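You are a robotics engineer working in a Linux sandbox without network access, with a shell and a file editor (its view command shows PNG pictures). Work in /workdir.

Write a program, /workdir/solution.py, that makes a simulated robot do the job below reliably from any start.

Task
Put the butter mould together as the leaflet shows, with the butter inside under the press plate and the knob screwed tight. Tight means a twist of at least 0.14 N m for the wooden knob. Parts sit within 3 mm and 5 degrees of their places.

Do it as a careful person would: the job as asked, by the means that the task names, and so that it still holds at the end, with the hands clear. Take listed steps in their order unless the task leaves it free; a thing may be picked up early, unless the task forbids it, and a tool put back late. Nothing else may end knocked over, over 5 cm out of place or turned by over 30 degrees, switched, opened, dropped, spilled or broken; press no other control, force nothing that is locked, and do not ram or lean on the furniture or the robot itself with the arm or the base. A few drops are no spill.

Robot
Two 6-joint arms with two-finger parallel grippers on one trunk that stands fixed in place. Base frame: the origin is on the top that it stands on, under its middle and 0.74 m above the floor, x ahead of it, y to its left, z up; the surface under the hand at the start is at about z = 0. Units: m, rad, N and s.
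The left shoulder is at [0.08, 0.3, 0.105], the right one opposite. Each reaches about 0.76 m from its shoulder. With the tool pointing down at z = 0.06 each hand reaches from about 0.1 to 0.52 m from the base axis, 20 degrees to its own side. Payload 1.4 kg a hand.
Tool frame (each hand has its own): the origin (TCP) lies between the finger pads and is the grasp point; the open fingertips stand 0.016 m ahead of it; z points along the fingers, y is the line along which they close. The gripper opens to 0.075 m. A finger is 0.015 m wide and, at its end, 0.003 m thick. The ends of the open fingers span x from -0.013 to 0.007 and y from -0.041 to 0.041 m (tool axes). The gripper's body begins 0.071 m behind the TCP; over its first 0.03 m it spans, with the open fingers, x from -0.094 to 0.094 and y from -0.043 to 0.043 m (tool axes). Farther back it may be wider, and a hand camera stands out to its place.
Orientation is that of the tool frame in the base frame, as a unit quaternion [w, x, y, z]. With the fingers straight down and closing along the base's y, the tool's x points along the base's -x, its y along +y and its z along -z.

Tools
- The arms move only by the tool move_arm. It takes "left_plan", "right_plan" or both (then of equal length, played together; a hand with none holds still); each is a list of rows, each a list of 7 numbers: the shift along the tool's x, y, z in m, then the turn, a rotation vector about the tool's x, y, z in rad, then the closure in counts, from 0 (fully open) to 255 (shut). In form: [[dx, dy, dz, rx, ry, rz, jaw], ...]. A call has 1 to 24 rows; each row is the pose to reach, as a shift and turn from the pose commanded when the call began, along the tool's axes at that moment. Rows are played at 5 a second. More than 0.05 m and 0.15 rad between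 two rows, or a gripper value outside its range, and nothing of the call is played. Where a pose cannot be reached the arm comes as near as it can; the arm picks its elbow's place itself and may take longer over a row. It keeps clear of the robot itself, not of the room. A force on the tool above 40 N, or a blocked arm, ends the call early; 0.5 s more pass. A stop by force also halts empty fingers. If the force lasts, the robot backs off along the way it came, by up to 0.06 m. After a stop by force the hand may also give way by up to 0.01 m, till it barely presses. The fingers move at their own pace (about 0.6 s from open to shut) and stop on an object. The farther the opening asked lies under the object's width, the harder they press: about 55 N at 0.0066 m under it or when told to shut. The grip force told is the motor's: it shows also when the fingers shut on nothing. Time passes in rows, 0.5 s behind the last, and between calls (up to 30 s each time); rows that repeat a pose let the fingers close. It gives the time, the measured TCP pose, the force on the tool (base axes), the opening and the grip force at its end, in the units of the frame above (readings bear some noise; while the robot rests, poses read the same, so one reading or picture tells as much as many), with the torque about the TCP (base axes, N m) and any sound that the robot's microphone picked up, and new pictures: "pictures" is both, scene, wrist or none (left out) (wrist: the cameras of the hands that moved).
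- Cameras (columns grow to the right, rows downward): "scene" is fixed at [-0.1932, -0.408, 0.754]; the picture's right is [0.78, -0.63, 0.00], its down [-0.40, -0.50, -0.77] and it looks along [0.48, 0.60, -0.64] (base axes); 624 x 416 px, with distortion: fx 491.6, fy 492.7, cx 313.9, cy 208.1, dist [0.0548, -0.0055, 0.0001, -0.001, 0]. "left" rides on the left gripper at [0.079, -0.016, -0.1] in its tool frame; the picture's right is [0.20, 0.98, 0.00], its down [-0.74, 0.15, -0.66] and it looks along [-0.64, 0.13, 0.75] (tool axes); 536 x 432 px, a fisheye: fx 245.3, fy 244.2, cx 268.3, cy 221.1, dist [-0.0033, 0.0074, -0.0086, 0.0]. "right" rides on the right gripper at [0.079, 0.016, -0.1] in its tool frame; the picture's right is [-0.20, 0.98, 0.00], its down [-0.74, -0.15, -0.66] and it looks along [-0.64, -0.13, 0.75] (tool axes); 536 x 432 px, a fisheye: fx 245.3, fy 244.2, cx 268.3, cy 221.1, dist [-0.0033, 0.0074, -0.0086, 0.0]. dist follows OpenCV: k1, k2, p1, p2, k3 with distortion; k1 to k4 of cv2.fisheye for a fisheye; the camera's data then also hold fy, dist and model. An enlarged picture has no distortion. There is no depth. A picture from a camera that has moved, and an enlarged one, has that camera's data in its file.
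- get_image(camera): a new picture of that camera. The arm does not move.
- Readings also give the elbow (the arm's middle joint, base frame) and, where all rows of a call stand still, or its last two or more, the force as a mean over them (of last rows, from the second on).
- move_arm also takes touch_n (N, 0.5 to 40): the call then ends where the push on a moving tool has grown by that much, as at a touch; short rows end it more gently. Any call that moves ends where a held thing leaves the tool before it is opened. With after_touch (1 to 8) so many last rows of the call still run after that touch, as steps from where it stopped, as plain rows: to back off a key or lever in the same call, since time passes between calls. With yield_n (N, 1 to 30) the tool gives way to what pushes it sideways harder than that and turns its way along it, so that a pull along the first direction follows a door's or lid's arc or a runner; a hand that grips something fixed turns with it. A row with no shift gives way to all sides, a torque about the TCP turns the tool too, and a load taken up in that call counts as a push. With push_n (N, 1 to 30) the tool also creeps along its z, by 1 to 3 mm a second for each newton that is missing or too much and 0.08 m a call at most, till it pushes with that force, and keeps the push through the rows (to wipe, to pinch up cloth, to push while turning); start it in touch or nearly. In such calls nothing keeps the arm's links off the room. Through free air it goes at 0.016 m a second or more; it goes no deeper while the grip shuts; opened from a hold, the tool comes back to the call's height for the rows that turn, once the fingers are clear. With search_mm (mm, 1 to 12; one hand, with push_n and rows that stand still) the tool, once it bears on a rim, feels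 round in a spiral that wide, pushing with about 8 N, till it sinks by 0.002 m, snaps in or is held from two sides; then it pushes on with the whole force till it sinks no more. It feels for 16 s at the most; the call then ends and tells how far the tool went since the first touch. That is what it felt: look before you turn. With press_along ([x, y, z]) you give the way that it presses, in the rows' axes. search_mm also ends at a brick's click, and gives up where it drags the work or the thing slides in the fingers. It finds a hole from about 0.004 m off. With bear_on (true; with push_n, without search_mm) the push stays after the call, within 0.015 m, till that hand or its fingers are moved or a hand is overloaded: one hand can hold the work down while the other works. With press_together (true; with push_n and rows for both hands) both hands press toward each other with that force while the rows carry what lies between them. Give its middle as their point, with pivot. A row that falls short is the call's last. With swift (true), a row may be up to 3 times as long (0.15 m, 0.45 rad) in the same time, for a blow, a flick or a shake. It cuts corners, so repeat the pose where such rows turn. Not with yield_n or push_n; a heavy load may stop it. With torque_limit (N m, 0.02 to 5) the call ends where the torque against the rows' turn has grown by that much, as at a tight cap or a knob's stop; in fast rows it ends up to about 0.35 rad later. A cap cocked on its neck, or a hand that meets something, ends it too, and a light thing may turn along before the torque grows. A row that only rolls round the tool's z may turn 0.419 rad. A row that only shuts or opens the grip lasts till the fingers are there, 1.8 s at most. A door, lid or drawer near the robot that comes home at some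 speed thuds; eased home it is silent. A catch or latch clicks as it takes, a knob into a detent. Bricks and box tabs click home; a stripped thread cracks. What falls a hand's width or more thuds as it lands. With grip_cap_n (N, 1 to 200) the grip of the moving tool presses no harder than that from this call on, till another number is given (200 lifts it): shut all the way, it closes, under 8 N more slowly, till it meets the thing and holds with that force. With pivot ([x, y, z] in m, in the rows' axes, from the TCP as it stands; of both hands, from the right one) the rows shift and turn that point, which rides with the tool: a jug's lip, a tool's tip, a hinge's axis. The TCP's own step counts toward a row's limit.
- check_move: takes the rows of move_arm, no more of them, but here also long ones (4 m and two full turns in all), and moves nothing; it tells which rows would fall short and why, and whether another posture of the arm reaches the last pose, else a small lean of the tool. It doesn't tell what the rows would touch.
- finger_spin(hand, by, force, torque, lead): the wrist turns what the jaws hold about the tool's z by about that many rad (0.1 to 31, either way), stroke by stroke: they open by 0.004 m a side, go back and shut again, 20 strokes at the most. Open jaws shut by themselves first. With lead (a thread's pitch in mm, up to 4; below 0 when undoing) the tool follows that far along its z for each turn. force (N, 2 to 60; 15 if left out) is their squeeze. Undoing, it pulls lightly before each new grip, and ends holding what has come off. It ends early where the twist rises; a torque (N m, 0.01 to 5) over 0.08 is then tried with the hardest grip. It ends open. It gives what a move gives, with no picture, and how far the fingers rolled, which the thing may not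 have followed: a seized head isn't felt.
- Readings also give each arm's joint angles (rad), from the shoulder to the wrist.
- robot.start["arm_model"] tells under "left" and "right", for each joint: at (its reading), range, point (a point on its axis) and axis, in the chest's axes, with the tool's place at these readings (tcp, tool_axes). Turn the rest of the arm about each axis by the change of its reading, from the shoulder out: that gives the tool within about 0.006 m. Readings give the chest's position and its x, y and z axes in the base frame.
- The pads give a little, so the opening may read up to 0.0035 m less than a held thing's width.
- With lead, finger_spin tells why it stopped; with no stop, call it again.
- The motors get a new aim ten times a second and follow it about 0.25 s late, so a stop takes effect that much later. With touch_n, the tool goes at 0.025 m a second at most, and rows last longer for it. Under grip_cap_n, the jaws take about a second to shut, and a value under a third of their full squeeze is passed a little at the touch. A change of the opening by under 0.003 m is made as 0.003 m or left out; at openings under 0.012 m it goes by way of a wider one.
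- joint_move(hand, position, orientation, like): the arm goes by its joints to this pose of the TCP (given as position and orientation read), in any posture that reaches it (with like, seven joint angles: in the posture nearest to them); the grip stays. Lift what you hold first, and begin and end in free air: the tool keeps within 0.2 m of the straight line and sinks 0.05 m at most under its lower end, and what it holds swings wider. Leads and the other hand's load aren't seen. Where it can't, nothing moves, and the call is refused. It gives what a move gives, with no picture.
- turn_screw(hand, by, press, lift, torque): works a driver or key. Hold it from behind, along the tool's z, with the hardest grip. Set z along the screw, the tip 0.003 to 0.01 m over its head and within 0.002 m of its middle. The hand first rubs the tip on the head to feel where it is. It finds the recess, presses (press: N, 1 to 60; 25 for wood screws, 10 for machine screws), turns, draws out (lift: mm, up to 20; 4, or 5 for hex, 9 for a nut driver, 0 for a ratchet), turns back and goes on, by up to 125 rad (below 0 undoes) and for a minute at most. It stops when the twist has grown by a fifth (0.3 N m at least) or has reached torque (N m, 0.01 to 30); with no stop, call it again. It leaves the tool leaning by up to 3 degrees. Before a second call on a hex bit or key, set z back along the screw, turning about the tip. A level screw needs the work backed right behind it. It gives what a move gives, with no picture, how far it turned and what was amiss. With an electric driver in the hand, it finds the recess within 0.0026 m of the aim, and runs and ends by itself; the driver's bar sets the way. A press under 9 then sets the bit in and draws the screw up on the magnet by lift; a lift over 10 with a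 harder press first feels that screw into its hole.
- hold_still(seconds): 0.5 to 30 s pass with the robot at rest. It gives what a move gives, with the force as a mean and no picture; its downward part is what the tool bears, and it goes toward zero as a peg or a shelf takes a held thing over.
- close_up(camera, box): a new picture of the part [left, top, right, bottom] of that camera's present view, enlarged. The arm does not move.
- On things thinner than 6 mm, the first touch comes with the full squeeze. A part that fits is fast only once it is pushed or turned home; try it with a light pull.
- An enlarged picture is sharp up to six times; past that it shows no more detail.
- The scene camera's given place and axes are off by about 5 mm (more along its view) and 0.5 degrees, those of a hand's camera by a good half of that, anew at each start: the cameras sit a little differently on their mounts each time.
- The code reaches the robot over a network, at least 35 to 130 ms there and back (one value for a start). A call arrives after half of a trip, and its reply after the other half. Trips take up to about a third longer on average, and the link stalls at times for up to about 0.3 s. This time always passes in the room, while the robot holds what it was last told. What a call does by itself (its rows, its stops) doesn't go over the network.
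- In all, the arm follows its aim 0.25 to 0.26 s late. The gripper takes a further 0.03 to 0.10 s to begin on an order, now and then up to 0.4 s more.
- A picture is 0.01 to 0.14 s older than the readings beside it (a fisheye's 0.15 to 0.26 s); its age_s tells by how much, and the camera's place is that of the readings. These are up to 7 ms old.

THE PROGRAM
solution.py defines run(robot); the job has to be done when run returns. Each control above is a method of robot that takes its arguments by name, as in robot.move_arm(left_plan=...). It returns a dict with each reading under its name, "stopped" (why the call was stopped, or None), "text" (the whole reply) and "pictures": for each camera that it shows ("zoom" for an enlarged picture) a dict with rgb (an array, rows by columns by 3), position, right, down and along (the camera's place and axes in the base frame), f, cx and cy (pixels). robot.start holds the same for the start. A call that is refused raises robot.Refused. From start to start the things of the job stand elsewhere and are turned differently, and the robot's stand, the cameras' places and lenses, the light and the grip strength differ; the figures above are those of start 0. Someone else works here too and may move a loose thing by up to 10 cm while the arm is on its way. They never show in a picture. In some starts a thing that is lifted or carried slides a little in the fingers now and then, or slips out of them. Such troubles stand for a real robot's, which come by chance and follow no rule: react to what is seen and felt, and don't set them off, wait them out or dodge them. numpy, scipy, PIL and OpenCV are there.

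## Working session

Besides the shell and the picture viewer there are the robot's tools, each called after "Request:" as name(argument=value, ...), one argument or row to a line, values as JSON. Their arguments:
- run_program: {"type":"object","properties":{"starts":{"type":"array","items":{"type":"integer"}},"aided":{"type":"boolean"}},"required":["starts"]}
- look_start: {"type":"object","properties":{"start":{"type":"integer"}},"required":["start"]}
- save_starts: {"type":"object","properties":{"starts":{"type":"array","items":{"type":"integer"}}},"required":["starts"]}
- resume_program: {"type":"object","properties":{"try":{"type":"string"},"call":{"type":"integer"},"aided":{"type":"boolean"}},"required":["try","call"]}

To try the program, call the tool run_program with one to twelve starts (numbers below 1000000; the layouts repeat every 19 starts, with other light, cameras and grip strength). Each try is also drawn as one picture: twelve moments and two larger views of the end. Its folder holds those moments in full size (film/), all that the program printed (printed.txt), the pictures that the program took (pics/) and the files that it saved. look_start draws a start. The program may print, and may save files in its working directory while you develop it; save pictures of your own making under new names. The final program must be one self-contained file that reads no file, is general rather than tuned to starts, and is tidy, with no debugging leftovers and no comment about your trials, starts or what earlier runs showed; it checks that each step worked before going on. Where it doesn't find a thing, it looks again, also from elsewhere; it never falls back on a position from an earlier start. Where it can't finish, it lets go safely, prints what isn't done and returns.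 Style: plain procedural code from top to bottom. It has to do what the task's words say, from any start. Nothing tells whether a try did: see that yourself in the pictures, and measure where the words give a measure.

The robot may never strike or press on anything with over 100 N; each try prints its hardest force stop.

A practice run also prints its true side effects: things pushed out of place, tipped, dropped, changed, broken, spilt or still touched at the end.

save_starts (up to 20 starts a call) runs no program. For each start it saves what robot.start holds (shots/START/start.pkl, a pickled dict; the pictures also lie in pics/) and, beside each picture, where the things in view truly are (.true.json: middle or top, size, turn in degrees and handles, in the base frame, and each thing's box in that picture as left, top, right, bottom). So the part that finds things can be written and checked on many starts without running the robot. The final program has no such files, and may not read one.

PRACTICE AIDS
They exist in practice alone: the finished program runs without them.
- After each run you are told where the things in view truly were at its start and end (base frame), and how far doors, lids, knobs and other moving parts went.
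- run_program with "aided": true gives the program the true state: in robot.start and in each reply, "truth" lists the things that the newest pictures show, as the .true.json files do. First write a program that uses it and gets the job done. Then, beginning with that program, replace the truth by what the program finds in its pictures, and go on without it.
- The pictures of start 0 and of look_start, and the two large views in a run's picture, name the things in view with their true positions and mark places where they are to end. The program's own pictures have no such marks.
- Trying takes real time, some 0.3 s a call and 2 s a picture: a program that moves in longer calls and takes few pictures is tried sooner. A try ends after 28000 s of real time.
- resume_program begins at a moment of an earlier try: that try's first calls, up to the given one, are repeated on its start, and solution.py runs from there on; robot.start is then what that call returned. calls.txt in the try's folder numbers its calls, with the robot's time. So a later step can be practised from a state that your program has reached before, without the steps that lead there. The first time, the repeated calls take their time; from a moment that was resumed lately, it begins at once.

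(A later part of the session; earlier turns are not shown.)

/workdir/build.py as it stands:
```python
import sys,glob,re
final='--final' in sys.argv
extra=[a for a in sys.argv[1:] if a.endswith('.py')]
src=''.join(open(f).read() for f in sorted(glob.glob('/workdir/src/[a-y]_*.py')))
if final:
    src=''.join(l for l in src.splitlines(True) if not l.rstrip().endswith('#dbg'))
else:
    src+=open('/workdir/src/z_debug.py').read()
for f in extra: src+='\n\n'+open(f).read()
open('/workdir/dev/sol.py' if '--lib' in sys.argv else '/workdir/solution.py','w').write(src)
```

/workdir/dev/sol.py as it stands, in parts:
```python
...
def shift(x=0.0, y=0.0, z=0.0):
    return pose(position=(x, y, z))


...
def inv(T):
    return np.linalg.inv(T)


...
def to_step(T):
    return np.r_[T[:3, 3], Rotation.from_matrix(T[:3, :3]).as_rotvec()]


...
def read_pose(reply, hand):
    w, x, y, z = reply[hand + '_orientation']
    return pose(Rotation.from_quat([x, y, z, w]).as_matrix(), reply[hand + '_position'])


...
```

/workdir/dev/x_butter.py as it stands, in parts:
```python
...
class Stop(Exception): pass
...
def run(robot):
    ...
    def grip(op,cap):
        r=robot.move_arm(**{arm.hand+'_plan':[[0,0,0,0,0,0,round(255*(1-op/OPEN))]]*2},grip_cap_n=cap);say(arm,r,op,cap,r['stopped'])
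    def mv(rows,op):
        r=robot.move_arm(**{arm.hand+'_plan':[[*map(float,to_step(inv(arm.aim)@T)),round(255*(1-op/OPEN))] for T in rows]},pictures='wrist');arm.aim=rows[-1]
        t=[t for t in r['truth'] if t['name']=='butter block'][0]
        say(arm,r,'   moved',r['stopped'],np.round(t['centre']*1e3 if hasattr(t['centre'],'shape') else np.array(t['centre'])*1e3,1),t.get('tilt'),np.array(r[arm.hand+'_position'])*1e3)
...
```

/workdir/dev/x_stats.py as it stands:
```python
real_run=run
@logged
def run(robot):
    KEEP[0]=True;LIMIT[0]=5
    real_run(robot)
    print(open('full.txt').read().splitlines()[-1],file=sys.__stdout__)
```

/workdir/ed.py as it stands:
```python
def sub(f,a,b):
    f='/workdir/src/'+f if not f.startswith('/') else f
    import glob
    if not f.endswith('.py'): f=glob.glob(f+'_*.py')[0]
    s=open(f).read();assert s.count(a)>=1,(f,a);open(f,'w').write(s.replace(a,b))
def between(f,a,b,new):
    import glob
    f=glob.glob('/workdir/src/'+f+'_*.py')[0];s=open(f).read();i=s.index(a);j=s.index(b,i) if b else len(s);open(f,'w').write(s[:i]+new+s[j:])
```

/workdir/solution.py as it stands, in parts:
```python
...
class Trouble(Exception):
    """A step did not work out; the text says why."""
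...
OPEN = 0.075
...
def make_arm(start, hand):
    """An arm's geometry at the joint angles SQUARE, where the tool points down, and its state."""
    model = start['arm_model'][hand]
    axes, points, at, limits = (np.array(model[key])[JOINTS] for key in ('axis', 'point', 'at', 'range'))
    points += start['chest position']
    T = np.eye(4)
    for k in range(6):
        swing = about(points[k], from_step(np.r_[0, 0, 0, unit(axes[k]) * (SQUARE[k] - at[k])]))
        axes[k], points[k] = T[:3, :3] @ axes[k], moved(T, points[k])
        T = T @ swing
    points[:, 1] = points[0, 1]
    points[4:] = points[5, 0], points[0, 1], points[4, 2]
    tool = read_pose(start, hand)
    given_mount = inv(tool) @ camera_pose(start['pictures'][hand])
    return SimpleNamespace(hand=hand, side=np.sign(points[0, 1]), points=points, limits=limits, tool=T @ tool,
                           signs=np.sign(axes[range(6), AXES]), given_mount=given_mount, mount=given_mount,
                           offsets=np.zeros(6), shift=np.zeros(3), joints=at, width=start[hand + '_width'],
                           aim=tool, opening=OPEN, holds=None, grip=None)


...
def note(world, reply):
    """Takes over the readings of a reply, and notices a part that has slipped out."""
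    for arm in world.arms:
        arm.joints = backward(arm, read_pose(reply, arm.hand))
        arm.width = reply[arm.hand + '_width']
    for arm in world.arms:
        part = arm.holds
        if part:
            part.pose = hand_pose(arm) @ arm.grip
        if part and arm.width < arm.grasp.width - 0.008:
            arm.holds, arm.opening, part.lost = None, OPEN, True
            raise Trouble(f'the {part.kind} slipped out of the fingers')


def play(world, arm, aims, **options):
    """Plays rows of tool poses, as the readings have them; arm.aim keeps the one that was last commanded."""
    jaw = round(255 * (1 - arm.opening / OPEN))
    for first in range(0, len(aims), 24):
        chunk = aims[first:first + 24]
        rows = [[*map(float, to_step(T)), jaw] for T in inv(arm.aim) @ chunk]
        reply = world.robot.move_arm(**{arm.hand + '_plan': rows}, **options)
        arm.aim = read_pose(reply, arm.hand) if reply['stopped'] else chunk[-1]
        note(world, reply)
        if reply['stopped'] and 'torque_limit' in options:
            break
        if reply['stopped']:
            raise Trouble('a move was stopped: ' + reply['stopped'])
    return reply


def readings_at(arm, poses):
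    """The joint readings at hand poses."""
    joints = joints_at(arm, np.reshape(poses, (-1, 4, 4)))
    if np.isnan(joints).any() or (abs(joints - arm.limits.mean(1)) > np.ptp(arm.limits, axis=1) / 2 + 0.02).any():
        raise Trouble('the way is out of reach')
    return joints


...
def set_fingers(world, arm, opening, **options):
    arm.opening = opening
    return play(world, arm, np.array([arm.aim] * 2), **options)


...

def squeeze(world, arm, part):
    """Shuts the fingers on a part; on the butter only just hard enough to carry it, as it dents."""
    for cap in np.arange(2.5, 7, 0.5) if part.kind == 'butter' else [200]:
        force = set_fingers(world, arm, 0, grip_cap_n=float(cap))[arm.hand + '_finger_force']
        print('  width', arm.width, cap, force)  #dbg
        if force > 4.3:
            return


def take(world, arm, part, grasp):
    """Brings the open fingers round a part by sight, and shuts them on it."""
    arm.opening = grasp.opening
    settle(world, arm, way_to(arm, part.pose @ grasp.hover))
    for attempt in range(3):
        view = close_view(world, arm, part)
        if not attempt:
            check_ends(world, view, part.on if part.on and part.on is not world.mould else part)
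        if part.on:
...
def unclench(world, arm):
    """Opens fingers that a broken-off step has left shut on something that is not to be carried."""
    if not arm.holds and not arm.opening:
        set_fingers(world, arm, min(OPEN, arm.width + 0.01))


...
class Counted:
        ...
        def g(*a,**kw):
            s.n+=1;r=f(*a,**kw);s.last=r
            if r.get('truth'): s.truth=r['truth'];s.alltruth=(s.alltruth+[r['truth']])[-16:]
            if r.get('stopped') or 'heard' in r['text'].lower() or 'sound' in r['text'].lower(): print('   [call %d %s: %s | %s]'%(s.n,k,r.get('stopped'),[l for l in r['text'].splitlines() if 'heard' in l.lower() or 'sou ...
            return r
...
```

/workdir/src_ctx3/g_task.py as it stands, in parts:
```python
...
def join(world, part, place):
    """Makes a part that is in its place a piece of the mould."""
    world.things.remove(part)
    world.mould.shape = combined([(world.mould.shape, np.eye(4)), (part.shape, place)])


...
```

View /workdir/runs/034_start14/film.png

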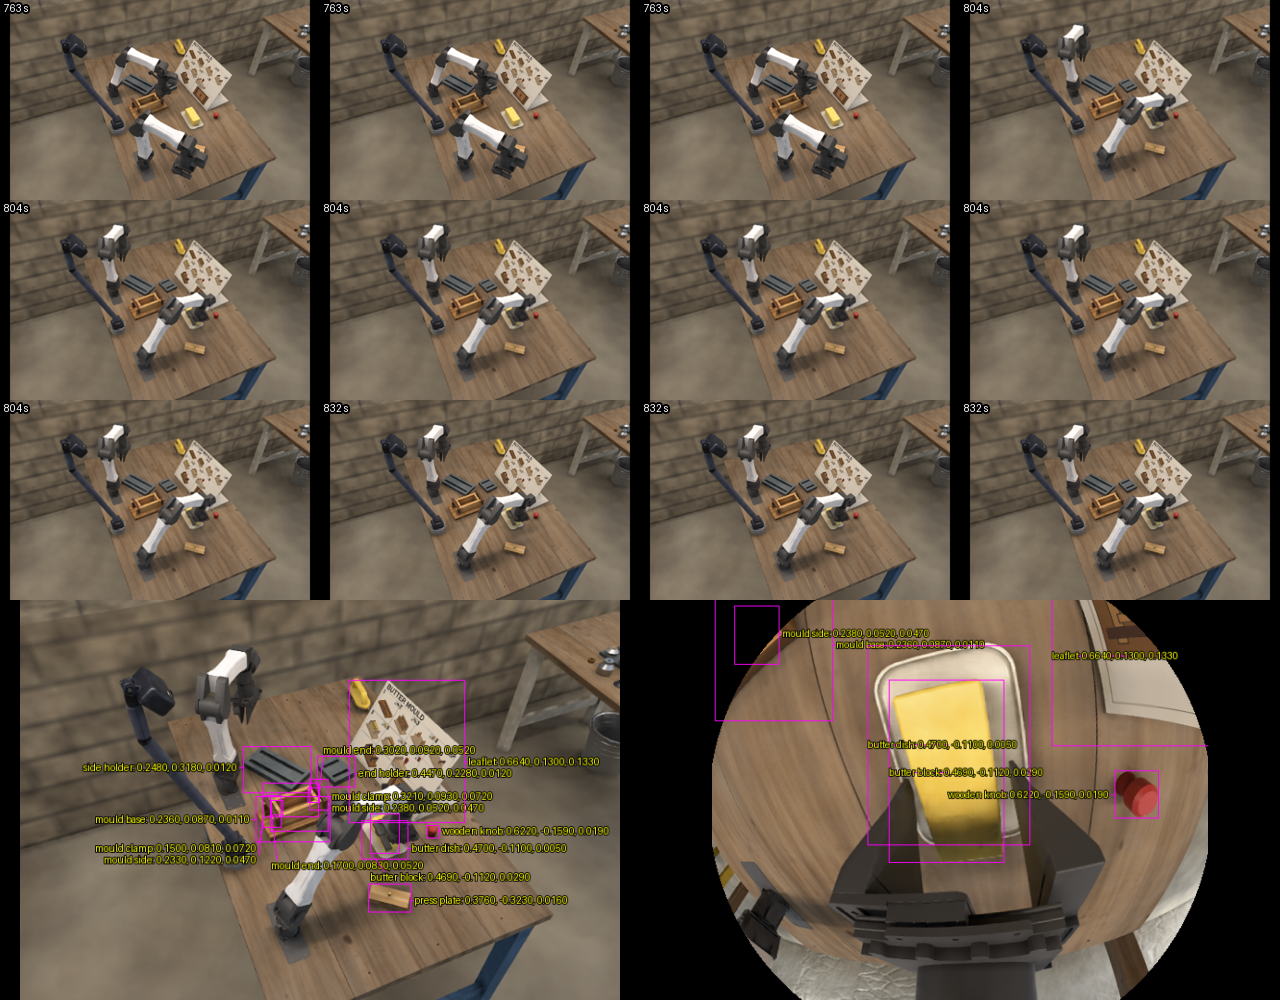

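```bash
cd /workdir; ls runs/034_start14/pics/*.png | head -40 | xargs -n1 basename | tr '\n' ' '; python3 - <<'E'
import cv2,glob,numpy as np
fs=sorted(glob.glob('runs/034_start14/pics/*_right.png'))
fs=fs[-21:]
ims=[cv2.resize(cv2.imread(f)[70:330,160:400],None,fx=1.4,fy=1.4,interpolation=cv2.INTER_CUBIC) for f in fs[:7]+fs[-1:]]
cv2.imwrite('pics/b.png',np.vstack([np.hstack(ims[:4]),np.hstack(ims[4:])]))
E
```

```text
444_zoom.png 449_right.png 450_zoom.png 452_right.png 453_zoom.png 456_right.png 457_right.png 458_right.png 461_right.png 462_right.png 463_right.png 466_right.png 467_right.png 468_right.png 472_right.png 473_right.png 474_right.png 477_right.png 478_right.png 479_right.png 482_right.png 483_right.png 484_right.png 487_right.png 488_right.png 489_right.png 
```

View /workdir/pics/b.png

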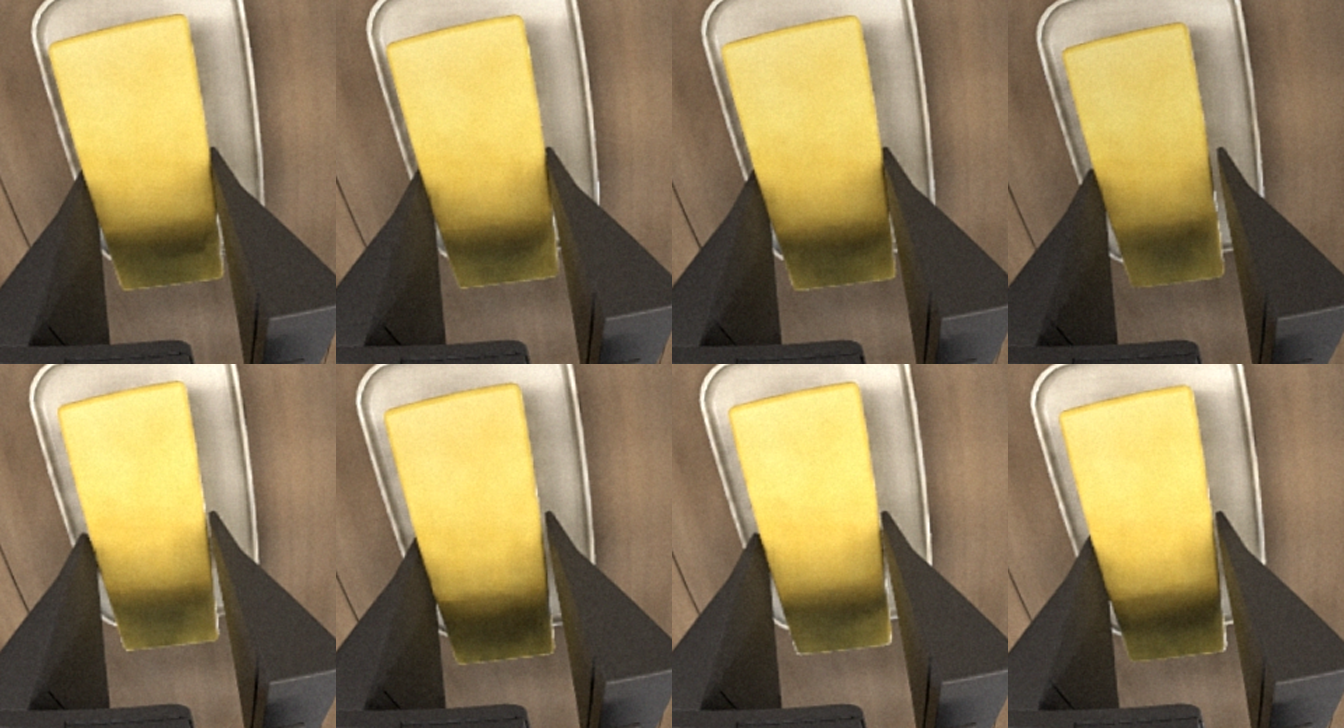

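```bash
cd /workdir; python3 - <<'E'
s=open('dev/x_butter.py').read()
i=s.index('    def mv(rows,op):')
s=s[:i]+'''    def g(op,cap,n=2):
        return robot.move_arm(**{arm.hand+'_plan':[[0,0,0,0,0,0,round(255*(1-op/OPEN))]]*n},grip_cap_n=cap)
    for op,cap in ((0,2.5),(0,3),(.046,3),(0,3.5),(0,4)):
        out=[]
        for k in range(16):
            t=g(CH.uniform(.06,.072),200)['clock'];r=g(op,cap);h=robot.hold_still(seconds=1)
            out.append('%.1f/%.1f%s%s'%(h[arm.hand+'_width']*1e3,h[arm.hand+'_finger_force'],'*'*bool(r['stopped']),'!'*(abs(r[arm.hand+'_width']-h[arm.hand+'_width'])>.0005)))
        print(op,cap,' '.join(out),file=sys.__stdout__)
    grip(.062,200);grip(0,1);grip(.062,200)
CH=np.random.default_rng(1)
'''
open('dev/x_butter2.py','w').write(s)
E
python3 build.py dev/x_butter2.py; grep -n "grip_cap" runs/027_start1/solution.py
```

```text
1467:        set_fingers(world, arm, 0, grip_cap_n=5 if part.kind == 'butter' else 200)
1691:        set_fingers(world, arm, 0, grip_cap_n=35)
```

Request:
resume_program(
  try="028_start14",
  call=398,
  aided=true,
)

```text
start 14: the program ran to its end; ended at 1209 s after 252 calls; force stops 0; side effects: bm butter broken; picture: runs/035_start14/film.png
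truly, at the start (base frame, m): mould base middle [0.236, 0.087, 0.011], turned -176.0 degrees; mould side middle [0.223, 0.303, 0.045], turned 121.0 degrees; mould end middle [0.441, 0.257, 0.04], turned -79.0 degrees; mould clamp middle [0.485, 0.053, 0.02], turned -170.0 degrees; mould side middle [0.274, 0.333, 0.045], turned 121.0 degrees; mould end middle [0.453, 0.198, 0.04], turned -79.0 degrees; mould clamp middle [0.181, -0.14, 0.02], turned -82.0 degrees; butter block middle [0.47, -0.11, 0.029], turned -90.0 degrees; press plate middle [0.376, -0.323, 0.016], turned -40.0 degrees; wooden knob middle [0.622, -0.159, 0.019], turned -86.0 degrees; end holder middle [0.447, 0.228, 0.012], turned -79.0 degrees; side holder middle [0.248, 0.318, 0.012], turned -59.0 degrees; butter dish middle [0.47, -0.11, 0.005], turned -90.0 degrees; leaflet middle [0.664, 0.13, 0.133], turned -84.0 degrees; scrubbing brush middle [0.71, 0.573, 0.042], turned -96.0 degrees
truly, at the end (base frame, m): mould base middle [0.236, 0.087, 0.011], turned -176.0 degrees; mould side middle [0.238, 0.052, 0.047], turned 4.0 degrees; mould end middle [0.302, 0.092, 0.052], turned -176.0 degrees; mould clamp middle [0.15, 0.081, 0.072], turned 4.0 degrees; mould side middle [0.233, 0.122, 0.047], turned -176.0 degrees; mould end middle [0.17, 0.083, 0.052], turned -176.0 degrees; mould clamp middle [0.321, 0.093, 0.072], turned -176.0 degrees; butter block middle [0.469, -0.107, 0.029], turned -90.0 degrees; press plate middle [0.376, -0.323, 0.016], turned -40.0 degrees; wooden knob middle [0.622, -0.159, 0.019], turned -86.0 degrees; butter dish middle [0.47, -0.11, 0.005], turned -90.0 degrees; side holder middle [0.248, 0.318, 0.012], turned -59.0 degrees; leaflet middle [0.664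, 0.13, 0.133], turned -84.0 degrees; end holder middle [0.447, 0.228, 0.012], turned -79.0 degrees
0 2.5 48.0/4.3 48.0/4.0 44.5/0.9! 44.9/5.9 45.6/3.1 44.9/5.4 45.6/3.7 44.9/5.8 45.6/2.8 46.0/2.5 45.6/2.8 46.0/2.3 45.6/3.5 46.0/2.8 45.2/4.9 44.1/6.9!
0 3 44.1/5.1 44.5/5.2 44.5/5.1 43.3/7.1 44.5/2.3 41.7/16.4! 44.1/2.2 43.7/3.9 44.1/2.7 44.5/1.6 43.3/4.6 42.9/6.5 43.7/4.1 42.9/6.5 44.5/1.8 44.1/3.1
0.046 3 46.0/0.0 45.2/0.5 45.2/0.1 44.5/1.4 45.6/0.2 45.6/0.0 44.9/1.4 44.9/0.8 44.5/1.9 46.4/0.1 45.6/0.1 45.6/0.0 44.9/1.1 46.8/0.2 44.9/0.9 47.2/0.1
0 3.5 42.1/6.0 42.5/5.7 42.5/5.1 42.5/4.7 42.5/4.8 42.5/5.0 42.1/6.9 41.7/7.4! 43.3/2.7 41.7/7.2 42.1/5.1 42.1/4.8 42.9/2.9 42.1/5.5 42.1/5.8 42.1/5.7
0 4 41.7/6.9 42.5/4.0 42.1/5.7 41.7/7.1 41.7/7.6 42.1/5.9 42.1/5.1 42.1/4.8 42.1/5.0 42.1/4.7 42.9/3.2 42.1/5.4 41.7/6.4 41.7/8.0 41.3/7.5! 41.7/5.9
0.062 200 None 0.062 0.1 0.7 t 1205.0
0 1 None 0.0406 14.2 0.6 t 1207.5
0.062 200 None 0.0616 0.1 -0.5 t 1208.7
```

```bash
cd /workdir; python3 - <<'E'
s=open('dev/x_butter2.py').read()
i=s.index('    def g(op,cap,n=2):')
s=s[:i]+'''    def g(op,n=2):
        return robot.move_arm(**{arm.hand+'_plan':[[0,0,0,0,0,0,round(255*(1-op/OPEN))]]*n},grip_cap_n=200)
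    free=.0496
    for mode,back in (('far',.02),('near',.0022),('mid',.006)):
        out=[]
        for k in range(40):
            a=g(free+.012);a=g(free+back);op=free-.0018;r=g(op)
            w,f=r[arm.hand+'_width'],r[arm.hand+'_finger_force']
            out.append('%.1f>%.1f:%.1f/%.1f(%.1fs)%s'%(a[arm.hand+'_width']*1e3,op*1e3,w*1e3,f,r['clock']-a['clock'],'*'*bool(r['stopped'])))
            if f<.6: free-=.0015;out.append('DENT')
        print(mode,' '.join(out),file=sys.__stdout__)
    g(.065)
'''
open('dev/x_butter3.py','w').write(s)
E
python3 build.py dev/x_butter3.py
```

```text
(no output)
```

Request:
resume_program(
  try="028_start14",
  call=398,
  aided=true,
)

```text
start 14: the program ran to its end; ended at 1211 s after 370 calls; force stops 0; side effects: none; picture: runs/036_start14/film.png
truly, at the start (base frame, m): mould base middle [0.236, 0.087, 0.011], turned -176.0 degrees; mould side middle [0.223, 0.303, 0.045], turned 121.0 degrees; mould end middle [0.441, 0.257, 0.04], turned -79.0 degrees; mould clamp middle [0.485, 0.053, 0.02], turned -170.0 degrees; mould side middle [0.274, 0.333, 0.045], turned 121.0 degrees; mould end middle [0.453, 0.198, 0.04], turned -79.0 degrees; mould clamp middle [0.181, -0.14, 0.02], turned -82.0 degrees; butter block middle [0.47, -0.11, 0.029], turned -90.0 degrees; press plate middle [0.376, -0.323, 0.016], turned -40.0 degrees; wooden knob middle [0.622, -0.159, 0.019], turned -86.0 degrees; end holder middle [0.447, 0.228, 0.012], turned -79.0 degrees; side holder middle [0.248, 0.318, 0.012], turned -59.0 degrees; butter dish middle [0.47, -0.11, 0.005], turned -90.0 degrees; leaflet middle [0.664, 0.13, 0.133], turned -84.0 degrees; scrubbing brush middle [0.71, 0.573, 0.042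], turned -96.0 degrees
truly, at the end (base frame, m): mould base middle [0.236, 0.087, 0.011], turned -176.0 degrees; mould side middle [0.238, 0.052, 0.047], turned 4.0 degrees; mould end middle [0.302, 0.092, 0.052], turned -176.0 degrees; mould clamp middle [0.15, 0.081, 0.072], turned 4.0 degrees; mould side middle [0.233, 0.122, 0.047], turned -176.0 degrees; mould end middle [0.17, 0.083, 0.052], turned -176.0 degrees; mould clamp middle [0.321, 0.093, 0.072], turned -176.0 degrees; butter block middle [0.469, -0.106, 0.029], turned -90.0 degrees; press plate middle [0.376, -0.323, 0.016], turned -40.0 degrees; wooden knob middle [0.622, -0.159, 0.019], turned -86.0 degrees; butter dish middle [0.47, -0.11, 0.005], turned -90.0 degrees; side holder middle [0.248, 0.318, 0.012], turned -59.0 degrees; leaflet middle [0.664, 0.13, 0.133], turned -84.0 degrees; end holder middle [0.447, 0.228, 0.012], turned -79.0 degrees
47.6/5.3(1.1s)* 69.8>47.8:48.4/3.3(1.2s) 69.4>47.8:47.6/5.6(1.4s) 69.4>47.8:48.4/3.7(1.3s) 70.2>47.8:47.2/7.7(1.2s) 69.0>47.8:47.6/5.9(1.0s)* 69.8>47.8:48.4/3.7(1.2s) 69.4>47.8:47.6/5.4(1.1s)* 69.4>47.8:48.4/3.4(1.2s) 69.0>47.8:47.6/5.2(1.2s)* 69.8>47.8:48.4/3.5(1.2s) 69.4>47.8:47.6/5.0(1.4s) 69.4>47.8:48.4/3.4(1.2s) 69.4>47.8:47.6/5.9(1.4s) 69.4>47.8:48.4/3.5(1.2s) 69.0>47.8:47.2/6.7(1.0s)* 69.4>47.8:47.6/6.2(1.4s) 69.4>47.8:48.0/4.0(1.3s) 70.2>47.8:47.6/5.8(1.1s)*
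near 51.5>47.8:48.4/3.9(1.0s) 52.3>47.8:47.2/6.9(1.0s)* 51.5>47.8:47.6/5.8(1.0s)* 51.5>47.8:48.4/3.5(1.0s) 52.3>47.8:47.6/5.2(1.0s)* 51.5>47.8:48.4/3.3(1.0s) 52.3>47.8:47.6/6.1(0.9s)* 51.5>47.8:48.4/3.4(1.1s) 52.3>47.8:47.2/7.0(1.0s)* 51.5>47.8:47.6/5.6(0.9s)* 51.5>47.8:48.4/3.2(1.0s) 52.3>47.8:47.6/6.7(1.6s) 51.5>47.8:47.6/5.4(1.2s) 51.5>47.8:48.4/4.0(1.0s) 52.3>47.8:47.6/6.4(1.1s)* 51.5>47.8:47.2/6.9(1.1s) 52.3>47.8:47.2/6.6(0.9s)* 52.3>47.8:47.6/5.2(1.0s)* 51.9>47.8:48.4/3.1(1.0s) 51.5>47.8:47.2/6.6(1.0s) 52.3>47.8:47.6/4.7(1.1s)* 51.5>47.8:48.4/3.6(1.0s) 51.5>47.8:47.2/6.6(1.0s) 51.5>47.8:48.0/5.2(1.1s)* 51.9>47.8:48.4/3.3(1.2s) 51.5>47.8:47.2/6.7(1.1s) 52.3>47.8:47.2/6.2(1.4s) 51.5>47.8:47.6/5.8(1.0s) 51.5>47.8:48.4/3.6(1.0s) 52.3>47.8:47.6/5.5(1.7s) 51.5>47.8:48.4/3.4(1.0s) 52.3>47.8:47.6/5.5(1.1s) 51.9>47.8:48.4/3.2(1.0s) 51.5>47.8:47.2/6.7(1.0s) 51.5>47.8:47.6/5.6(1.0s)* 51.5>47.8:48.4/3.6(1.0s) 52.3>47.8:47.2/6.2(1.4s) 51.5>47.8:47.6/5.8(1.2s) 51.5>47.8:48.0/3.9(1.1s) 52.3>47.8:47.6/5.5(1.0s)*
mid 55.8>47.8:48.4/3.4(1.0s) 55.4>47.8:47.2/6.8(1.4s) 55.4>47.8:47.6/6.3(1.2s)* 55.4>47.8:47.6/5.3(1.4s) 55.4>47.8:48.0/3.7(1.0s) 55.0>47.8:47.2/6.7(1.1s)* 55.4>47.8:47.6/4.8(1.0s)* 55.8>47.8:48.4/3.2(1.2s) 55.4>47.8:47.2/5.9(1.4s) 55.4>47.8:47.2/6.6(1.4s) 55.4>47.8:47.2/6.4(1.4s) 55.4>47.8:47.2/6.4(1.5s) 55.4>47.8:47.2/6.8(1.4s) 55.4>47.8:47.6/5.1(1.0s) 55.8>47.8:48.4/3.3(1.2s) 55.4>47.8:47.2/6.2(1.4s) 55.4>47.8:47.6/5.9(1.1s)* 55.8>47.8:48.4/3.3(1.2s) 55.4>47.8:47.2/7.1(1.4s) 55.4>47.8:47.6/5.5(1.1s)* 55.8>47.8:48.4/3.4(1.2s) 55.4>47.8:47.2/6.8(1.6s) 55.4>47.8:47.2/6.5(1.8s) 55.4>47.8:47.2/6.5(1.4s) 55.4>47.8:47.2/6.6(1.4s) 55.4>47.8:47.6/6.0(1.6s) 55.4>47.8:48.0/3.6(1.2s) 55.0>47.8:47.6/5.1(1.0s)* 55.8>47.8:48.4/3.3(1.2s) 55.4>47.8:47.2/6.9(1.5s) 55.4>47.8:47.2/7.2(1.4s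) 55.4>47.8:47.2/7.2(1.4s) 55.4>47.8:47.2/7.4(1.4s) 55.4>47.8:47.2/6.5(1.4s) 55.4>47.8:47.2/6.7(1.4s) 55.4>47.8:47.2/6.4(1.4s) 55.4>47.8:47.6/5.5(1.1s)* 55.8>47.8:48.4/3.6(1.2s) 55.4>47.8:47.6/4.8(1.0s) 55.8>47.8:48.4/3.6(1.3s)
```

```bash
cd /workdir; python3 - <<'E'
s=open('dev/x_butter2.py').read()
i=s.index('    def g(op,cap,n=2):')
s=s[:i]+'''    def g(op,n=2):
        return robot.move_arm(**{arm.hand+'_plan':[[0,0,0,0,0,0,round(255*(1-op/OPEN))]]*n},grip_cap_n=200)
    def mv(rows,op,pic='none'):
        r=robot.move_arm(**{arm.hand+'_plan':[[*map(float,to_step(inv(arm.aim)@T)),round(255*(1-op/OPEN))] for T in rows]},pictures=pic)
        arm.aim=read_pose(r,arm.hand) if r['stopped'] else rows[-1]
        return r
    def s(r): return '%.1f/%.1f%s'%(r[arm.hand+'_width']*1e3,r[arm.hand+'_finger_force'],'*'*bool(r['stopped']))
    def z(r):
        t=[t for t in r['truth'] if t['name']=='butter block'][0];return 'z%.0f t%s'%((r[arm.hand+'_position'][2]-t['centre'][2])*1e3,t.get('tilt'))
    home=arm.aim
    for op in [.0478]*6+[.0481]*6+[.0484]*6:
        g(.068);a=g(op)
        b=mv([shift(z=z)@home for z in (.005,.01,.015,.02,.025,.025)],op,'wrist')
        c=mv([shift(x=-y/2,y=y,z=.03)@home for y in (.03,.06,.03,0,-.03,-.03,0,0)],op,'wrist')
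        d=mv([shift(z=z)@home for z in (.02,.015,.01,.005,0,-.003,-.003)],op)
        print('%.1f'%(op*1e3),s(a),s(b),z(b),s(c),z(c),s(d),file=sys.__stdout__)
    g(.065)
'''
open('dev/x_butter3.py','w').write(s)
E
python3 build.py dev/x_butter3.py
```

```text
(no output)
```

Request:
resume_program(
  try="028_start14",
  call=398,
  aided=true,
)

```text
start 14: the program crashed; ended at 861 s after 58 calls; force stops 0; side effects: bm butter is still touched; picture: runs/037_start14/film.png
truly, at the start (base frame, m): mould base middle [0.236, 0.087, 0.011], turned -176.0 degrees; mould side middle [0.223, 0.303, 0.045], turned 121.0 degrees; mould end middle [0.441, 0.257, 0.04], turned -79.0 degrees; mould clamp middle [0.485, 0.053, 0.02], turned -170.0 degrees; mould side middle [0.274, 0.333, 0.045], turned 121.0 degrees; mould end middle [0.453, 0.198, 0.04], turned -79.0 degrees; mould clamp middle [0.181, -0.14, 0.02], turned -82.0 degrees; butter block middle [0.47, -0.11, 0.029], turned -90.0 degrees; press plate middle [0.376, -0.323, 0.016], turned -40.0 degrees; wooden knob middle [0.622, -0.159, 0.019], turned -86.0 degrees; end holder middle [0.447, 0.228, 0.012], turned -79.0 degrees; side holder middle [0.248, 0.318, 0.012], turned -59.0 degrees; butter dish middle [0.47, -0.11, 0.005], turned -90.0 degrees; leaflet middle [0.664, 0.13, 0.133], turned -84.0 degrees; scrubbing brush middle [0.71, 0.573, 0.042], turned -96.0 degrees
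truly, at the end (base frame, m): mould base middle [0.236, 0.087, 0.011], turned -176.0 degrees; mould side middle [0.238, 0.052, 0.047], turned 4.0 degrees; mould end middle [0.302, 0.092, 0.052], turned -176.0 degrees; mould clamp middle [0.15, 0.081, 0.072], turned 4.0 degrees; mould side middle [0.233, 0.122, 0.047], turned -176.0 degrees; mould end middle [0.17, 0.083, 0.052], turned -176.0 degrees; mould clamp middle [0.321, 0.093, 0.072], turned -176.0 degrees; butter block middle [0.457, -0.129, 0.034], turned -90.0 degrees; press plate middle [0.376, -0.323, 0.016], turned -40.0 degrees; wooden knob middle [0.622, -0.159, 0.019], turned -86.0 degrees; butter dish middle [0.47, -0.11, 0.005], turned -90.0 degrees; side holder middle [0.248, 0.318, 0.012], turned -59.0 degrees; leaflet middle [0.664, 0.13, 0.133], turned -84.0 degrees; end holder middle [0.447, 0.228, 0.012], turned -79.0 degrees
47.8 47.6/5.9* 47.6/5.5 z24 t2 47.6/6.2 z25 t3 47.6/5.6
47.8 48.4/3.3 48.4/3.6 z22 t1 48.4/3.4 z22 t2 48.4/3.3
47.8 47.6/5.7* 47.6/4.9 z21 t1 47.6/5.7 z21 t2 47.6/5.2
47.8 48.4/3.7 48.4/3.1 z19 t2 48.4/3.8 z19 t2 48.4/3.2
47.8 47.6/6.0* 47.6/5.8 z20 t1 47.6/6.0 z20 t2 47.6/5.7
47.8 48.4/3.9 48.0/3.3 z19 t2 48.0/3.9 z20 t3 48.4/4.3
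48.1 47.6/5.9* 47.6/5.1 z20 t1 47.6/5.5 z20 t2 47.6/5.5
48.1 47.6/6.5* 47.6/6.3 z18 t1 47.6/6.0 z18 t2 47.6/5.8
48.1 48.0/6.3* 48.0/6.0 z18 t1 48.0/6.4 z19 t2 48.0/6.3
Traceback (most recent call last):
  File "solution.py", line 1889, in run
    try: f(robot)
         ~^^^^^^^
  File "solution.py", line 1937, in run
    c=mv([shift(x=-y/2,y=y,z=.03)@home for y in (.03,.06,.03,0,-.03,-.03,0,0)],op,'wrist')
  File "solution.py", line 1927, in mv
    r=robot.move_arm(**{arm.hand+'_plan':[[*map(float,to_step(inv(arm.aim)@T)),round(255*(1-op/OPEN))] for T in rows]},pictures=pic)
Refused: row 1 steps farther than a row can; nothing moved
```

```bash
cd /workdir; python3 - <<'E'
from ed import *
between('g','def squeeze(','def take(','''def squeeze(world, arm, part, grasp):
    """Shuts the fingers on a part, on the butter only as far as it takes to carry it; tells whether they hold it."""
    if part.kind != 'butter':
        set_fingers(world, arm, 0)
        print('  width', arm.width, arm.force)  #dbg
        return abs(arm.width - grasp.width + 0.001) < 0.0035
    for depth in (0.002, 0.0032, 0.0044, 0.0056):
        set_fingers(world, arm, grasp.width + 0.005)
        set_fingers(world, arm, grasp.width - depth)
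        print('  width', arm.width, arm.force)  #dbg
        if arm.force > 2.3:
            return True
    return False


''')
sub('g','''        squeeze(world, arm, part)
        if abs(arm.width - grasp.width + 0.001) < 0.0035:
''','''        if squeeze(world, arm, part, grasp):
''')
sub('g',"    if not arm.holds and not arm.opening:","    if not arm.holds and arm.force > 1.2:")
sub('e',"        arm.width = reply[arm.hand + '_width']\n","        arm.width, arm.force = reply[arm.hand + '_width'], reply[arm.hand + '_finger_force']\n")
sub('e',"if part and arm.width < arm.grasp.width - 0.008:","if part and (arm.width < arm.grasp.width - 0.008 or arm.force < 1.2):")
sub('c',"aim=tool, opening=OPEN, holds=None, grip=None)","force=0.0, aim=tool, opening=OPEN, holds=None, grip=None)")
between('e','def play(','def readings_at(','''def play(world, arm, aims, **options):
    """Plays rows of tool poses, as the readings have them; arm.aim keeps the one that was last commanded."""
    jaw = round(255 * (1 - arm.opening / OPEN))
    for _ in range(len(aims) // 24 + 4):
        chunk = aims[:24]
        rows = [[*map(float, to_step(T)), jaw] for T in inv(arm.aim) @ chunk]
        reply = world.robot.move_arm(**{arm.hand + '_plan': rows}, **options)
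        stopped = reply['stopped'] or ''
        arm.aim = read_pose(reply, arm.hand) if stopped else chunk[-1]
        note(world, reply)
        if 'left the tool' in stopped:
            # Soft butter that gives between the fingers passes for lost; note has checked that it is there.
            aims = aims[np.linalg.norm(chunk - arm.aim, axis=(1, 2)).argmin():]
        elif stopped and 'torque_limit' not in options:
            break
        elif stopped or len(aims) <= 24:
            return reply
        else:
            aims = aims[24:]
    raise Trouble('a move was stopped: ' + stopped)


''')
sub('g',"        set_fingers(world, arm, 0)\n        print('  width'","        set_fingers(world, arm, 0, grip_cap_n=200)\n        print('  width'")
E
python3 build.py dev/x_stats.py; python3 dev/lint.py solution.py | head; grep -a -n "pick side\|refit side\|alike\|Trouble\|CHAOS\|SEEK\|width" runs/032_start17/full.txt | head -60 | cut -c1-200
```

```text
dups ['x', 'run']
unused ['time', 'copy', 'restore']
shadow joined_boxes {'begin', 'filled', 'run'}
shadow materials {'spread'}
shadow edge_marks {'keep', 'run'}
shadow fit {'spread', 'search'}
shadow outline_scores {'run'}
shadow find {'rest'}
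unused local plan_move ['a']
unused local first_sightings ['x']
2:pick side left pitch 0.0 width 0.014 
3:  refit side holder 0.43 0.32 245 [ 0.1 -0.  -0.4  0.  -0.2 -0.1]
4:  refit side 0.57 0.50 256 [ 0.2 -0.4 -0.1  0.1  0.1 -0. ]
5:  alike ['83', '63']
6:  refit side 0.49 0.39 300 [-1.4 -0.2 -0.9  0.4  0.3 -0.2]
7:  width 0.0136 200 58.8
9:Trouble: the side slipped out of the fingers.
12:SEEK side 0.26 (0.35 0.21) [278.7 317.5  51.1] [0.  1.  0.1] ('err', array([18.6,  6.2, 11. ]), 'tilt', 6, 'vs 82')
14:SEEK side 0.32 (0.44 0.21) [283.2  42.4  10.7] [ 0. -0.  1.] ('err', array([   5.2, -243.6,    2.6]), 'tilt', 63, 'vs 2')
16:SEEK side 0.62 (0.64 0.60) [232.5 301.2  10. ] [ 0.  -0.1  1. ] ('err', array([ 1.1,  1.7, -0.2]), 'tilt', 6, 'vs 6')
17:pick side left pitch 0.1 width 0.014 
18:  refit side 0.54 0.51 262 [-0.2 -0.1  0.   0.5  0.5 -0.1]
19:  alike ['75', '41', '64', '52']
20:  refit side 0.51 0.44 283 [ 0.2 -0.6  0.2 -3.2 -0.5  0.2]
21:  width 0.0136 200 58.8
28:  alike ['123', '97']
30:pick side left pitch 0.0 width 0.014 
31:  refit side holder 0.56 0.36 354 [ 0.3 -0.9 -0.3 -0.   0.   0.3]
32:  refit side 0.24 0.12 263 [-0.3  0.6  1.2 -0.1  0.3  0.7]
33:  alike ['4', '-5']
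34:  refit side 0.23 0.18 303 [-5.6  0.1 -0.1 -0.1 -0.2  0.9]
35:  width 0.0 200 44.8
36:Trouble: the fingers missed the side.
38:pick side left pitch 0.0 width 0.014 
39:  refit side holder 0.55 0.35 354 [ 0.  -0.3 -0.2  0.  -0.   0. ]
40:  refit side 0.25 0.21 243 [-1.4  0.4 -2.3  0.1 -0.6 -0.5]
41:  refit side 0.23 0.20 312 [-1.8 -0.7  3.5  0.1  0.7  1.3]
42:  width 0.0 200 45.0
43:Trouble: the fingers missed the side.
45:pick side left pitch 0.0 width 0.014 
46:  refit side holder 0.36 0.19 400 [ 0.8  0.8  0.1  0.2 -0.4 -0. ]
47:  refit side 0.28 0.08 190 [-4.4 -9.3 -2.1  0.3  0.3 -2.2]
48:  refit side holder 0.36 0.18 367 [-0.4  0.3  0.3 -0.1 -0.  -0.1]
49:  refit side 0.24 0.08 225 [-2.  -2.2 -0.5 -0.1  0.1 -0.2]
50:  refit side holder 0.43 0.19 401 [ 0.1 -0.3  0.2 -0.1  0.   0.2]
51:  refit side 0.22 0.09 215 [-0.9 -0.2 -0.3 -0.1  0.   0.2]
52:  refit side 0.21 0.08 241 [ 1.4 -3.   1.3 -0.1 -0.   0.3]
53:  width 0.0 200 45.5
54:Trouble: the fingers missed the side.
56:pick side left pitch 0.0 width 0.014 
57:  refit side holder 0.55 0.29 543 [-0.7 -0.2  0.   0.1  0.5 -0.1]
58:  refit side 0.18 0.14 202 [ 4.5  8.5 -2.9 -0.6 -0.3 -2.5]
59:Trouble: the side is not where it was.
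62:SEEK side 0.66 (0.66 0.65) [306.3 300.7  31. ] [ 0. -1.  0.] ('err', array([0.3, 1.5, 0.1]), 'tilt', 90, 'vs 90')
63:pick side left pitch 0.2 width 0.07 handover
64:  refit side 0.57 0.48 310 [-0.1 -0.  -0.2  0.6  0.  -0.2]
65:  alike ['99', '24', '80', '64']
66:  refit side 0.47 0.40 270 [-0.   0.1 -0.2 -1.  -0.   0.2]
67:  width 0.0692 200 59.1
68:  load 0.59  [-1.2  0.9  0.8 -0.1  0.3 -0.2]  refit side 0.70 0.60 353 [ 0.1 -0.5  1.2 -1.  -0.2 -0.4]
69:  refit side 0.55 0.42 260 [ 1.5  0.2 -0.8 -0.2 -0.7 -0.1]
70:  width 0.0136 200 58.7
73:pick side right pitch 0.1 width 0.014 
74:  refit side 0.54 0.50 377 [ 2.5  0.2  0.9 -0.5 -0.7  0.2]
75:  alike ['110', '58', '85', '86']
76:  refit side 0.55 0.50 380 [-0.2 -0.2 -0.2  0.  -0.1 -0. ]
77:  refit side 0.52 0.38 352 [-0.1  0.5 -1.2  0.2  0.1  0.1]
78:  width 0.0136 200 58.7
79:CHAOS drop ('side', 1) 0.29 [ 361.1 -343.8  111.9]
80:Trouble: dropped on purpose.
```

```bash
cd /workdir; python3 - <<'E'
import re,glob,collections,numpy as np
D=collections.defaultdict(list)
for f in glob.glob('runs/02[5-9]_*/full.txt')+glob.glob('runs/032_*/full.txt'):
    cur=[]
    for l in open(f,errors='ignore'):
        if l.startswith('pick'): cur=[]
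        for m in re.finditer(r'refit ([a-z ]+?) (\d\.\d\d) (-?\d\.\d\d) (\d+)',l): cur.append((m[1],float(m[2]),float(m[3]),int(m[4])))
        m=re.match(r'\s+width (\S+)',l)
        if m and cur:
            ok=float(m[1])>0.005
            own=[c for c in cur if 'holder' not in c[0]]
            for i,c in enumerate(own): D[c[0],ok,'last' if i==len(own)-1 else 'hover'].append(c[1:3])
            for c in cur:
                if 'holder' in c[0]: D[c[0],ok,''].append(c[1:3])
            cur=[]
for k in sorted(D):
    a=np.array(D[k]);print(k,len(a),'match',np.sort(a[:,0])[:6],'med',np.median(a[:,0]),'weak',np.sort(a[:,1])[:6])
E
grep -a -n "pick side\|refit side\|alike\|Trouble\|CHAOS\|SEEK\|width" runs/032_start12/full.txt | head -60 | cut -c1-200
```

```text
('butter', True, 'hover') 36 match [0.4  0.43 0.44 0.5  0.52 0.53] med 0.645 weak [0.12 0.15 0.19 0.2  0.21 0.22]
('butter', True, 'last') 24 match [0.39 0.47 0.48 0.48 0.53 0.54] med 0.585 weak [0.18 0.22 0.22 0.24 0.25 0.25]
('clamp', False, 'hover') 3 match [0.55 0.56 0.56] med 0.56 weak [0.27 0.32 0.32]
('clamp', False, 'last') 1 match [0.56] med 0.56 weak [0.28]
('clamp', True, 'hover') 46 match [0.41 0.41 0.42 0.45 0.46 0.47] med 0.535 weak [0.1  0.13 0.13 0.13 0.14 0.14]
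('clamp', True, 'last') 34 match [0.39 0.45 0.46 0.46 0.47 0.47] med 0.53 weak [0.15 0.15 0.16 0.16 0.16 0.18]
('end', True, 'hover') 56 match [0.31 0.32 0.34 0.34 0.39 0.39] med 0.47 weak [0.07 0.09 0.1  0.1  0.11 0.11]
('end', True, 'last') 44 match [0.21 0.24 0.28 0.31 0.34 0.35] med 0.42 weak [0.08 0.1  0.12 0.13 0.13 0.14]
('end holder', True, '') 25 match [0.53 0.56 0.57 0.61 0.63 0.64] med 0.68 weak [0.42 0.43 0.44 0.44 0.51 0.53]
('knob', True, 'hover') 19 match [0.34 0.35 0.5  0.56 0.58 0.59] med 0.63 weak [0.15 0.15 0.38 0.39 0.44 0.46]
('knob', True, 'last') 15 match [0.23 0.38 0.41 0.46 0.47 0.49] med 0.52 weak [0.12 0.17 0.18 0.26 0.31 0.33]
('plate', True, 'hover') 17 match [0.56 0.59 0.61 0.61 0.63 0.64] med 0.65 weak [0.4  0.4  0.45 0.45 0.46 0.48]
('plate', True, 'last') 12 match [0.5  0.51 0.53 0.56 0.57 0.59] med 0.595 weak [0.34 0.36 0.37 0.38 0.38 0.41]
('side', False, 'hover') 5 match [0.22 0.24 0.24 0.25 0.28] med 0.24 weak [0.08 0.08 0.09 0.12 0.21]
('side', False, 'last') 3 match [0.21 0.23 0.23] med 0.23 weak [0.08 0.18 0.2 ]
('side', True, 'hover') 73 match [0.37 0.37 0.41 0.42 0.42 0.45] med 0.6 weak [0.07 0.09 0.1  0.13 0.15 0.18]
('side', True, 'last') 53 match [0.37 0.39 0.4  0.43 0.46 0.46] med 0.55 weak [0.09 0.09 0.1  0.16 0.17 0.18]
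('side holder', False, '') 5 match [0.36 0.36 0.43 0.55 0.56] med 0.43 weak [0.18 0.19 0.19 0.35 0.36]
('side holder', True, '') 24 match [0.43 0.49 0.49 0.5  0.53 0.54] med 0.62 weak [0.32 0.35 0.39 0.39 0.41 0.41]
2:pick side left pitch 0.0 width 0.014 
3:  refit side holder 0.54 0.41 304 [-0.1 -0.4 -0.5  0.1 -0.1 -0. ]
4:  refit side 0.60 0.56 299 [-0.1 -0.1 -0.2  0.1  0.3 -0.1]
5:  alike ['104', '83']
6:  refit side 0.56 0.45 291 [ 0.3 -0.5 -0.2  0.  -0.1  0.1]
7:  width 0.0136 200 52.1
8:CHAOS drop ('side', 2) 0.17 [263.8 416.3 104. ]
9:Trouble: dropped on purpose.
12:SEEK side 0.62 (0.62 0.62) [264.2 416.9  17.5] [0.  0.3 0.9] ('err', array([3.2, 4. , 0.3]), 'tilt', 21, 'vs 20')
13:Trouble: neither hand can get at the side.
15:Trouble: neither hand can get at the side.
17:Trouble: neither hand can get at the side.
19:Trouble: neither hand can get at the side.
21:Trouble: neither hand can get at the side.
23:Trouble: neither hand can get at the side.
25:Trouble: limit.
```

```bash
cd /workdir; grep -a -n -B12 -A14 "missed the clamp" runs/032_start17/full.txt | cut -c1-200; ls runs/032_start12/*.pkl runs/032_start16/*.pkl runs/032_start18/*.pkl | grep -v "/k" | tr '\n' ' '; ls runs/032_start12/*.jpg
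```

```text
203-  load 0.57  [ 0.8  0.9  0.9  0.2  0.3 -0.2] mould 0.56 0.48 off [-0.1  0.5 -0.   0.1  0.3 -0.1] [('true 0', 1)]
204-TRIAL clamp True 0.3 [-0.1  0.5 -0.   0.1  0.3 -0.1] [('true 0', 1)]
205- mould 0.62 0.56
206-INSPECT clamp 0.52 210 0.2 [ 0.1  0.5  0.1  0.3  0.1 -0.1] [('true 0', 0)]
207-CHECKPOINT clamp1 553
208-pick clamp right pitch 0.7 width 0.014 
209-  refit clamp 0.56 0.32 265 [-1.5  1.  -0.8 -0.2  0.4 -0.2]
210-  alike ['82']
211-  refit clamp 0.55 0.27 265 [-0.  -0.6  0.5 -0.1  0.  -0.1]
212-  refit clamp 0.56 0.32 264 [ 0.1 -0.   0.3  0.  -0.   0. ]
213-  refit clamp 0.56 0.28 264 [-0.   0.  -0.1  0.   0.  -0. ]
214-  width 0.0 200 44.8
215:Trouble: the fingers missed the clamp.
216-CHECKPOINT trouble573 573
217-pick clamp right pitch 0.7 width 0.014 
218-  refit clamp 0.50 0.32 297 [ 3.1 -0.5  0.4 -0.3 -0.4  0.2]
219-  refit clamp 0.52 0.28 294 [-0.1 -0.4  0.5  0.1 -0.  -0. ]
220-  refit clamp 0.51 0.27 276 [-0.5  0.3  0.5 -0.   0.4  0.1]
221-  width 0.0126 200 58.8
222-   [call 588 move_arm: None | ['heard: thud']]
223-CHAOS drop ('clamp', 1) 0.26 [ 252.9 -429.6  126.5]
224-Trouble: dropped on purpose.
225-CHECKPOINT trouble588 588
226-  search ['0.55', '0.14', '0.55', '0.21', '0.21', '0.32', '0.03', '0.06']
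227-SEEK clamp 0.55 (0.53 0.57) [ 250.9 -431.8    0.9] [-0. -0.  1.] ('err', array([-0.9,  0.5,  0.9]), 'tilt', 0, 'vs 1')
228-pick clamp right pitch 0.6 width 0.014 
229-  refit clamp 0.57 0.41 262 [ 1.   1.1  0.3  0.3 -0.3  0.1]
runs/032_start12/side2.pkl runs/032_start12/survey.pkl runs/032_start12/trouble47.pkl runs/032_start12/trouble55.pkl runs/032_start16/butter1.pkl runs/032_start16/clamp1.pkl runs/032_start16/clamp2.pkl runs/032_start16/end1.pkl runs/032_start16/end2.pkl runs/032_start16/plate1.pkl runs/032_start16/side1.pkl runs/032_start16/side2.pkl runs/032_start16/survey.pkl runs/032_start16/trouble100.pkl runs/032_start16/trouble189.pkl runs/032_start16/trouble326.pkl runs/032_start16/trouble380.pkl runs/032_start16/trouble393.pkl runs/032_start16/trouble412.pkl runs/032_start16/trouble46.pkl runs/032_start16/trouble467.pkl runs/032_start16/trouble513.pkl runs/032_start16/trouble563.pkl runs/032_start16/trouble610.pkl runs/032_start18/butter1.pkl runs/032_start18/clamp1.pkl runs/032_start18/clamp2.pkl runs/032_start18/end1.pkl runs/032_start18/end2.pkl runs/032_start18/plate1.pkl runs/032_start18/side1.pkl runs/032_start18/side2.pkl runs/032_start18/survey.pkl runs/032_start18/trouble103.pkl runs/032_start18/trouble255.pkl runs/032_start18/trouble347.pkl runs/032_start18/trouble44.pkl runs/032_start18/trouble443.pkl runs/032_start18/trouble499.pkl runs/032_start18/trouble570.pkl runs/032_start18/trouble640.pkl runs/032_start18/trouble710.pkl runs/032_start18/trouble780.pkl runs/032_start18/trouble850.pkl runs/032_start18/trouble920.pkl runs/032_start12/v001_refit_side .jpg
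runs/032_start12/v002_refit_side.jpg
runs/032_start12/v003_refit_side.jpg
runs/032_start12/v004_seek_side.jpg
```

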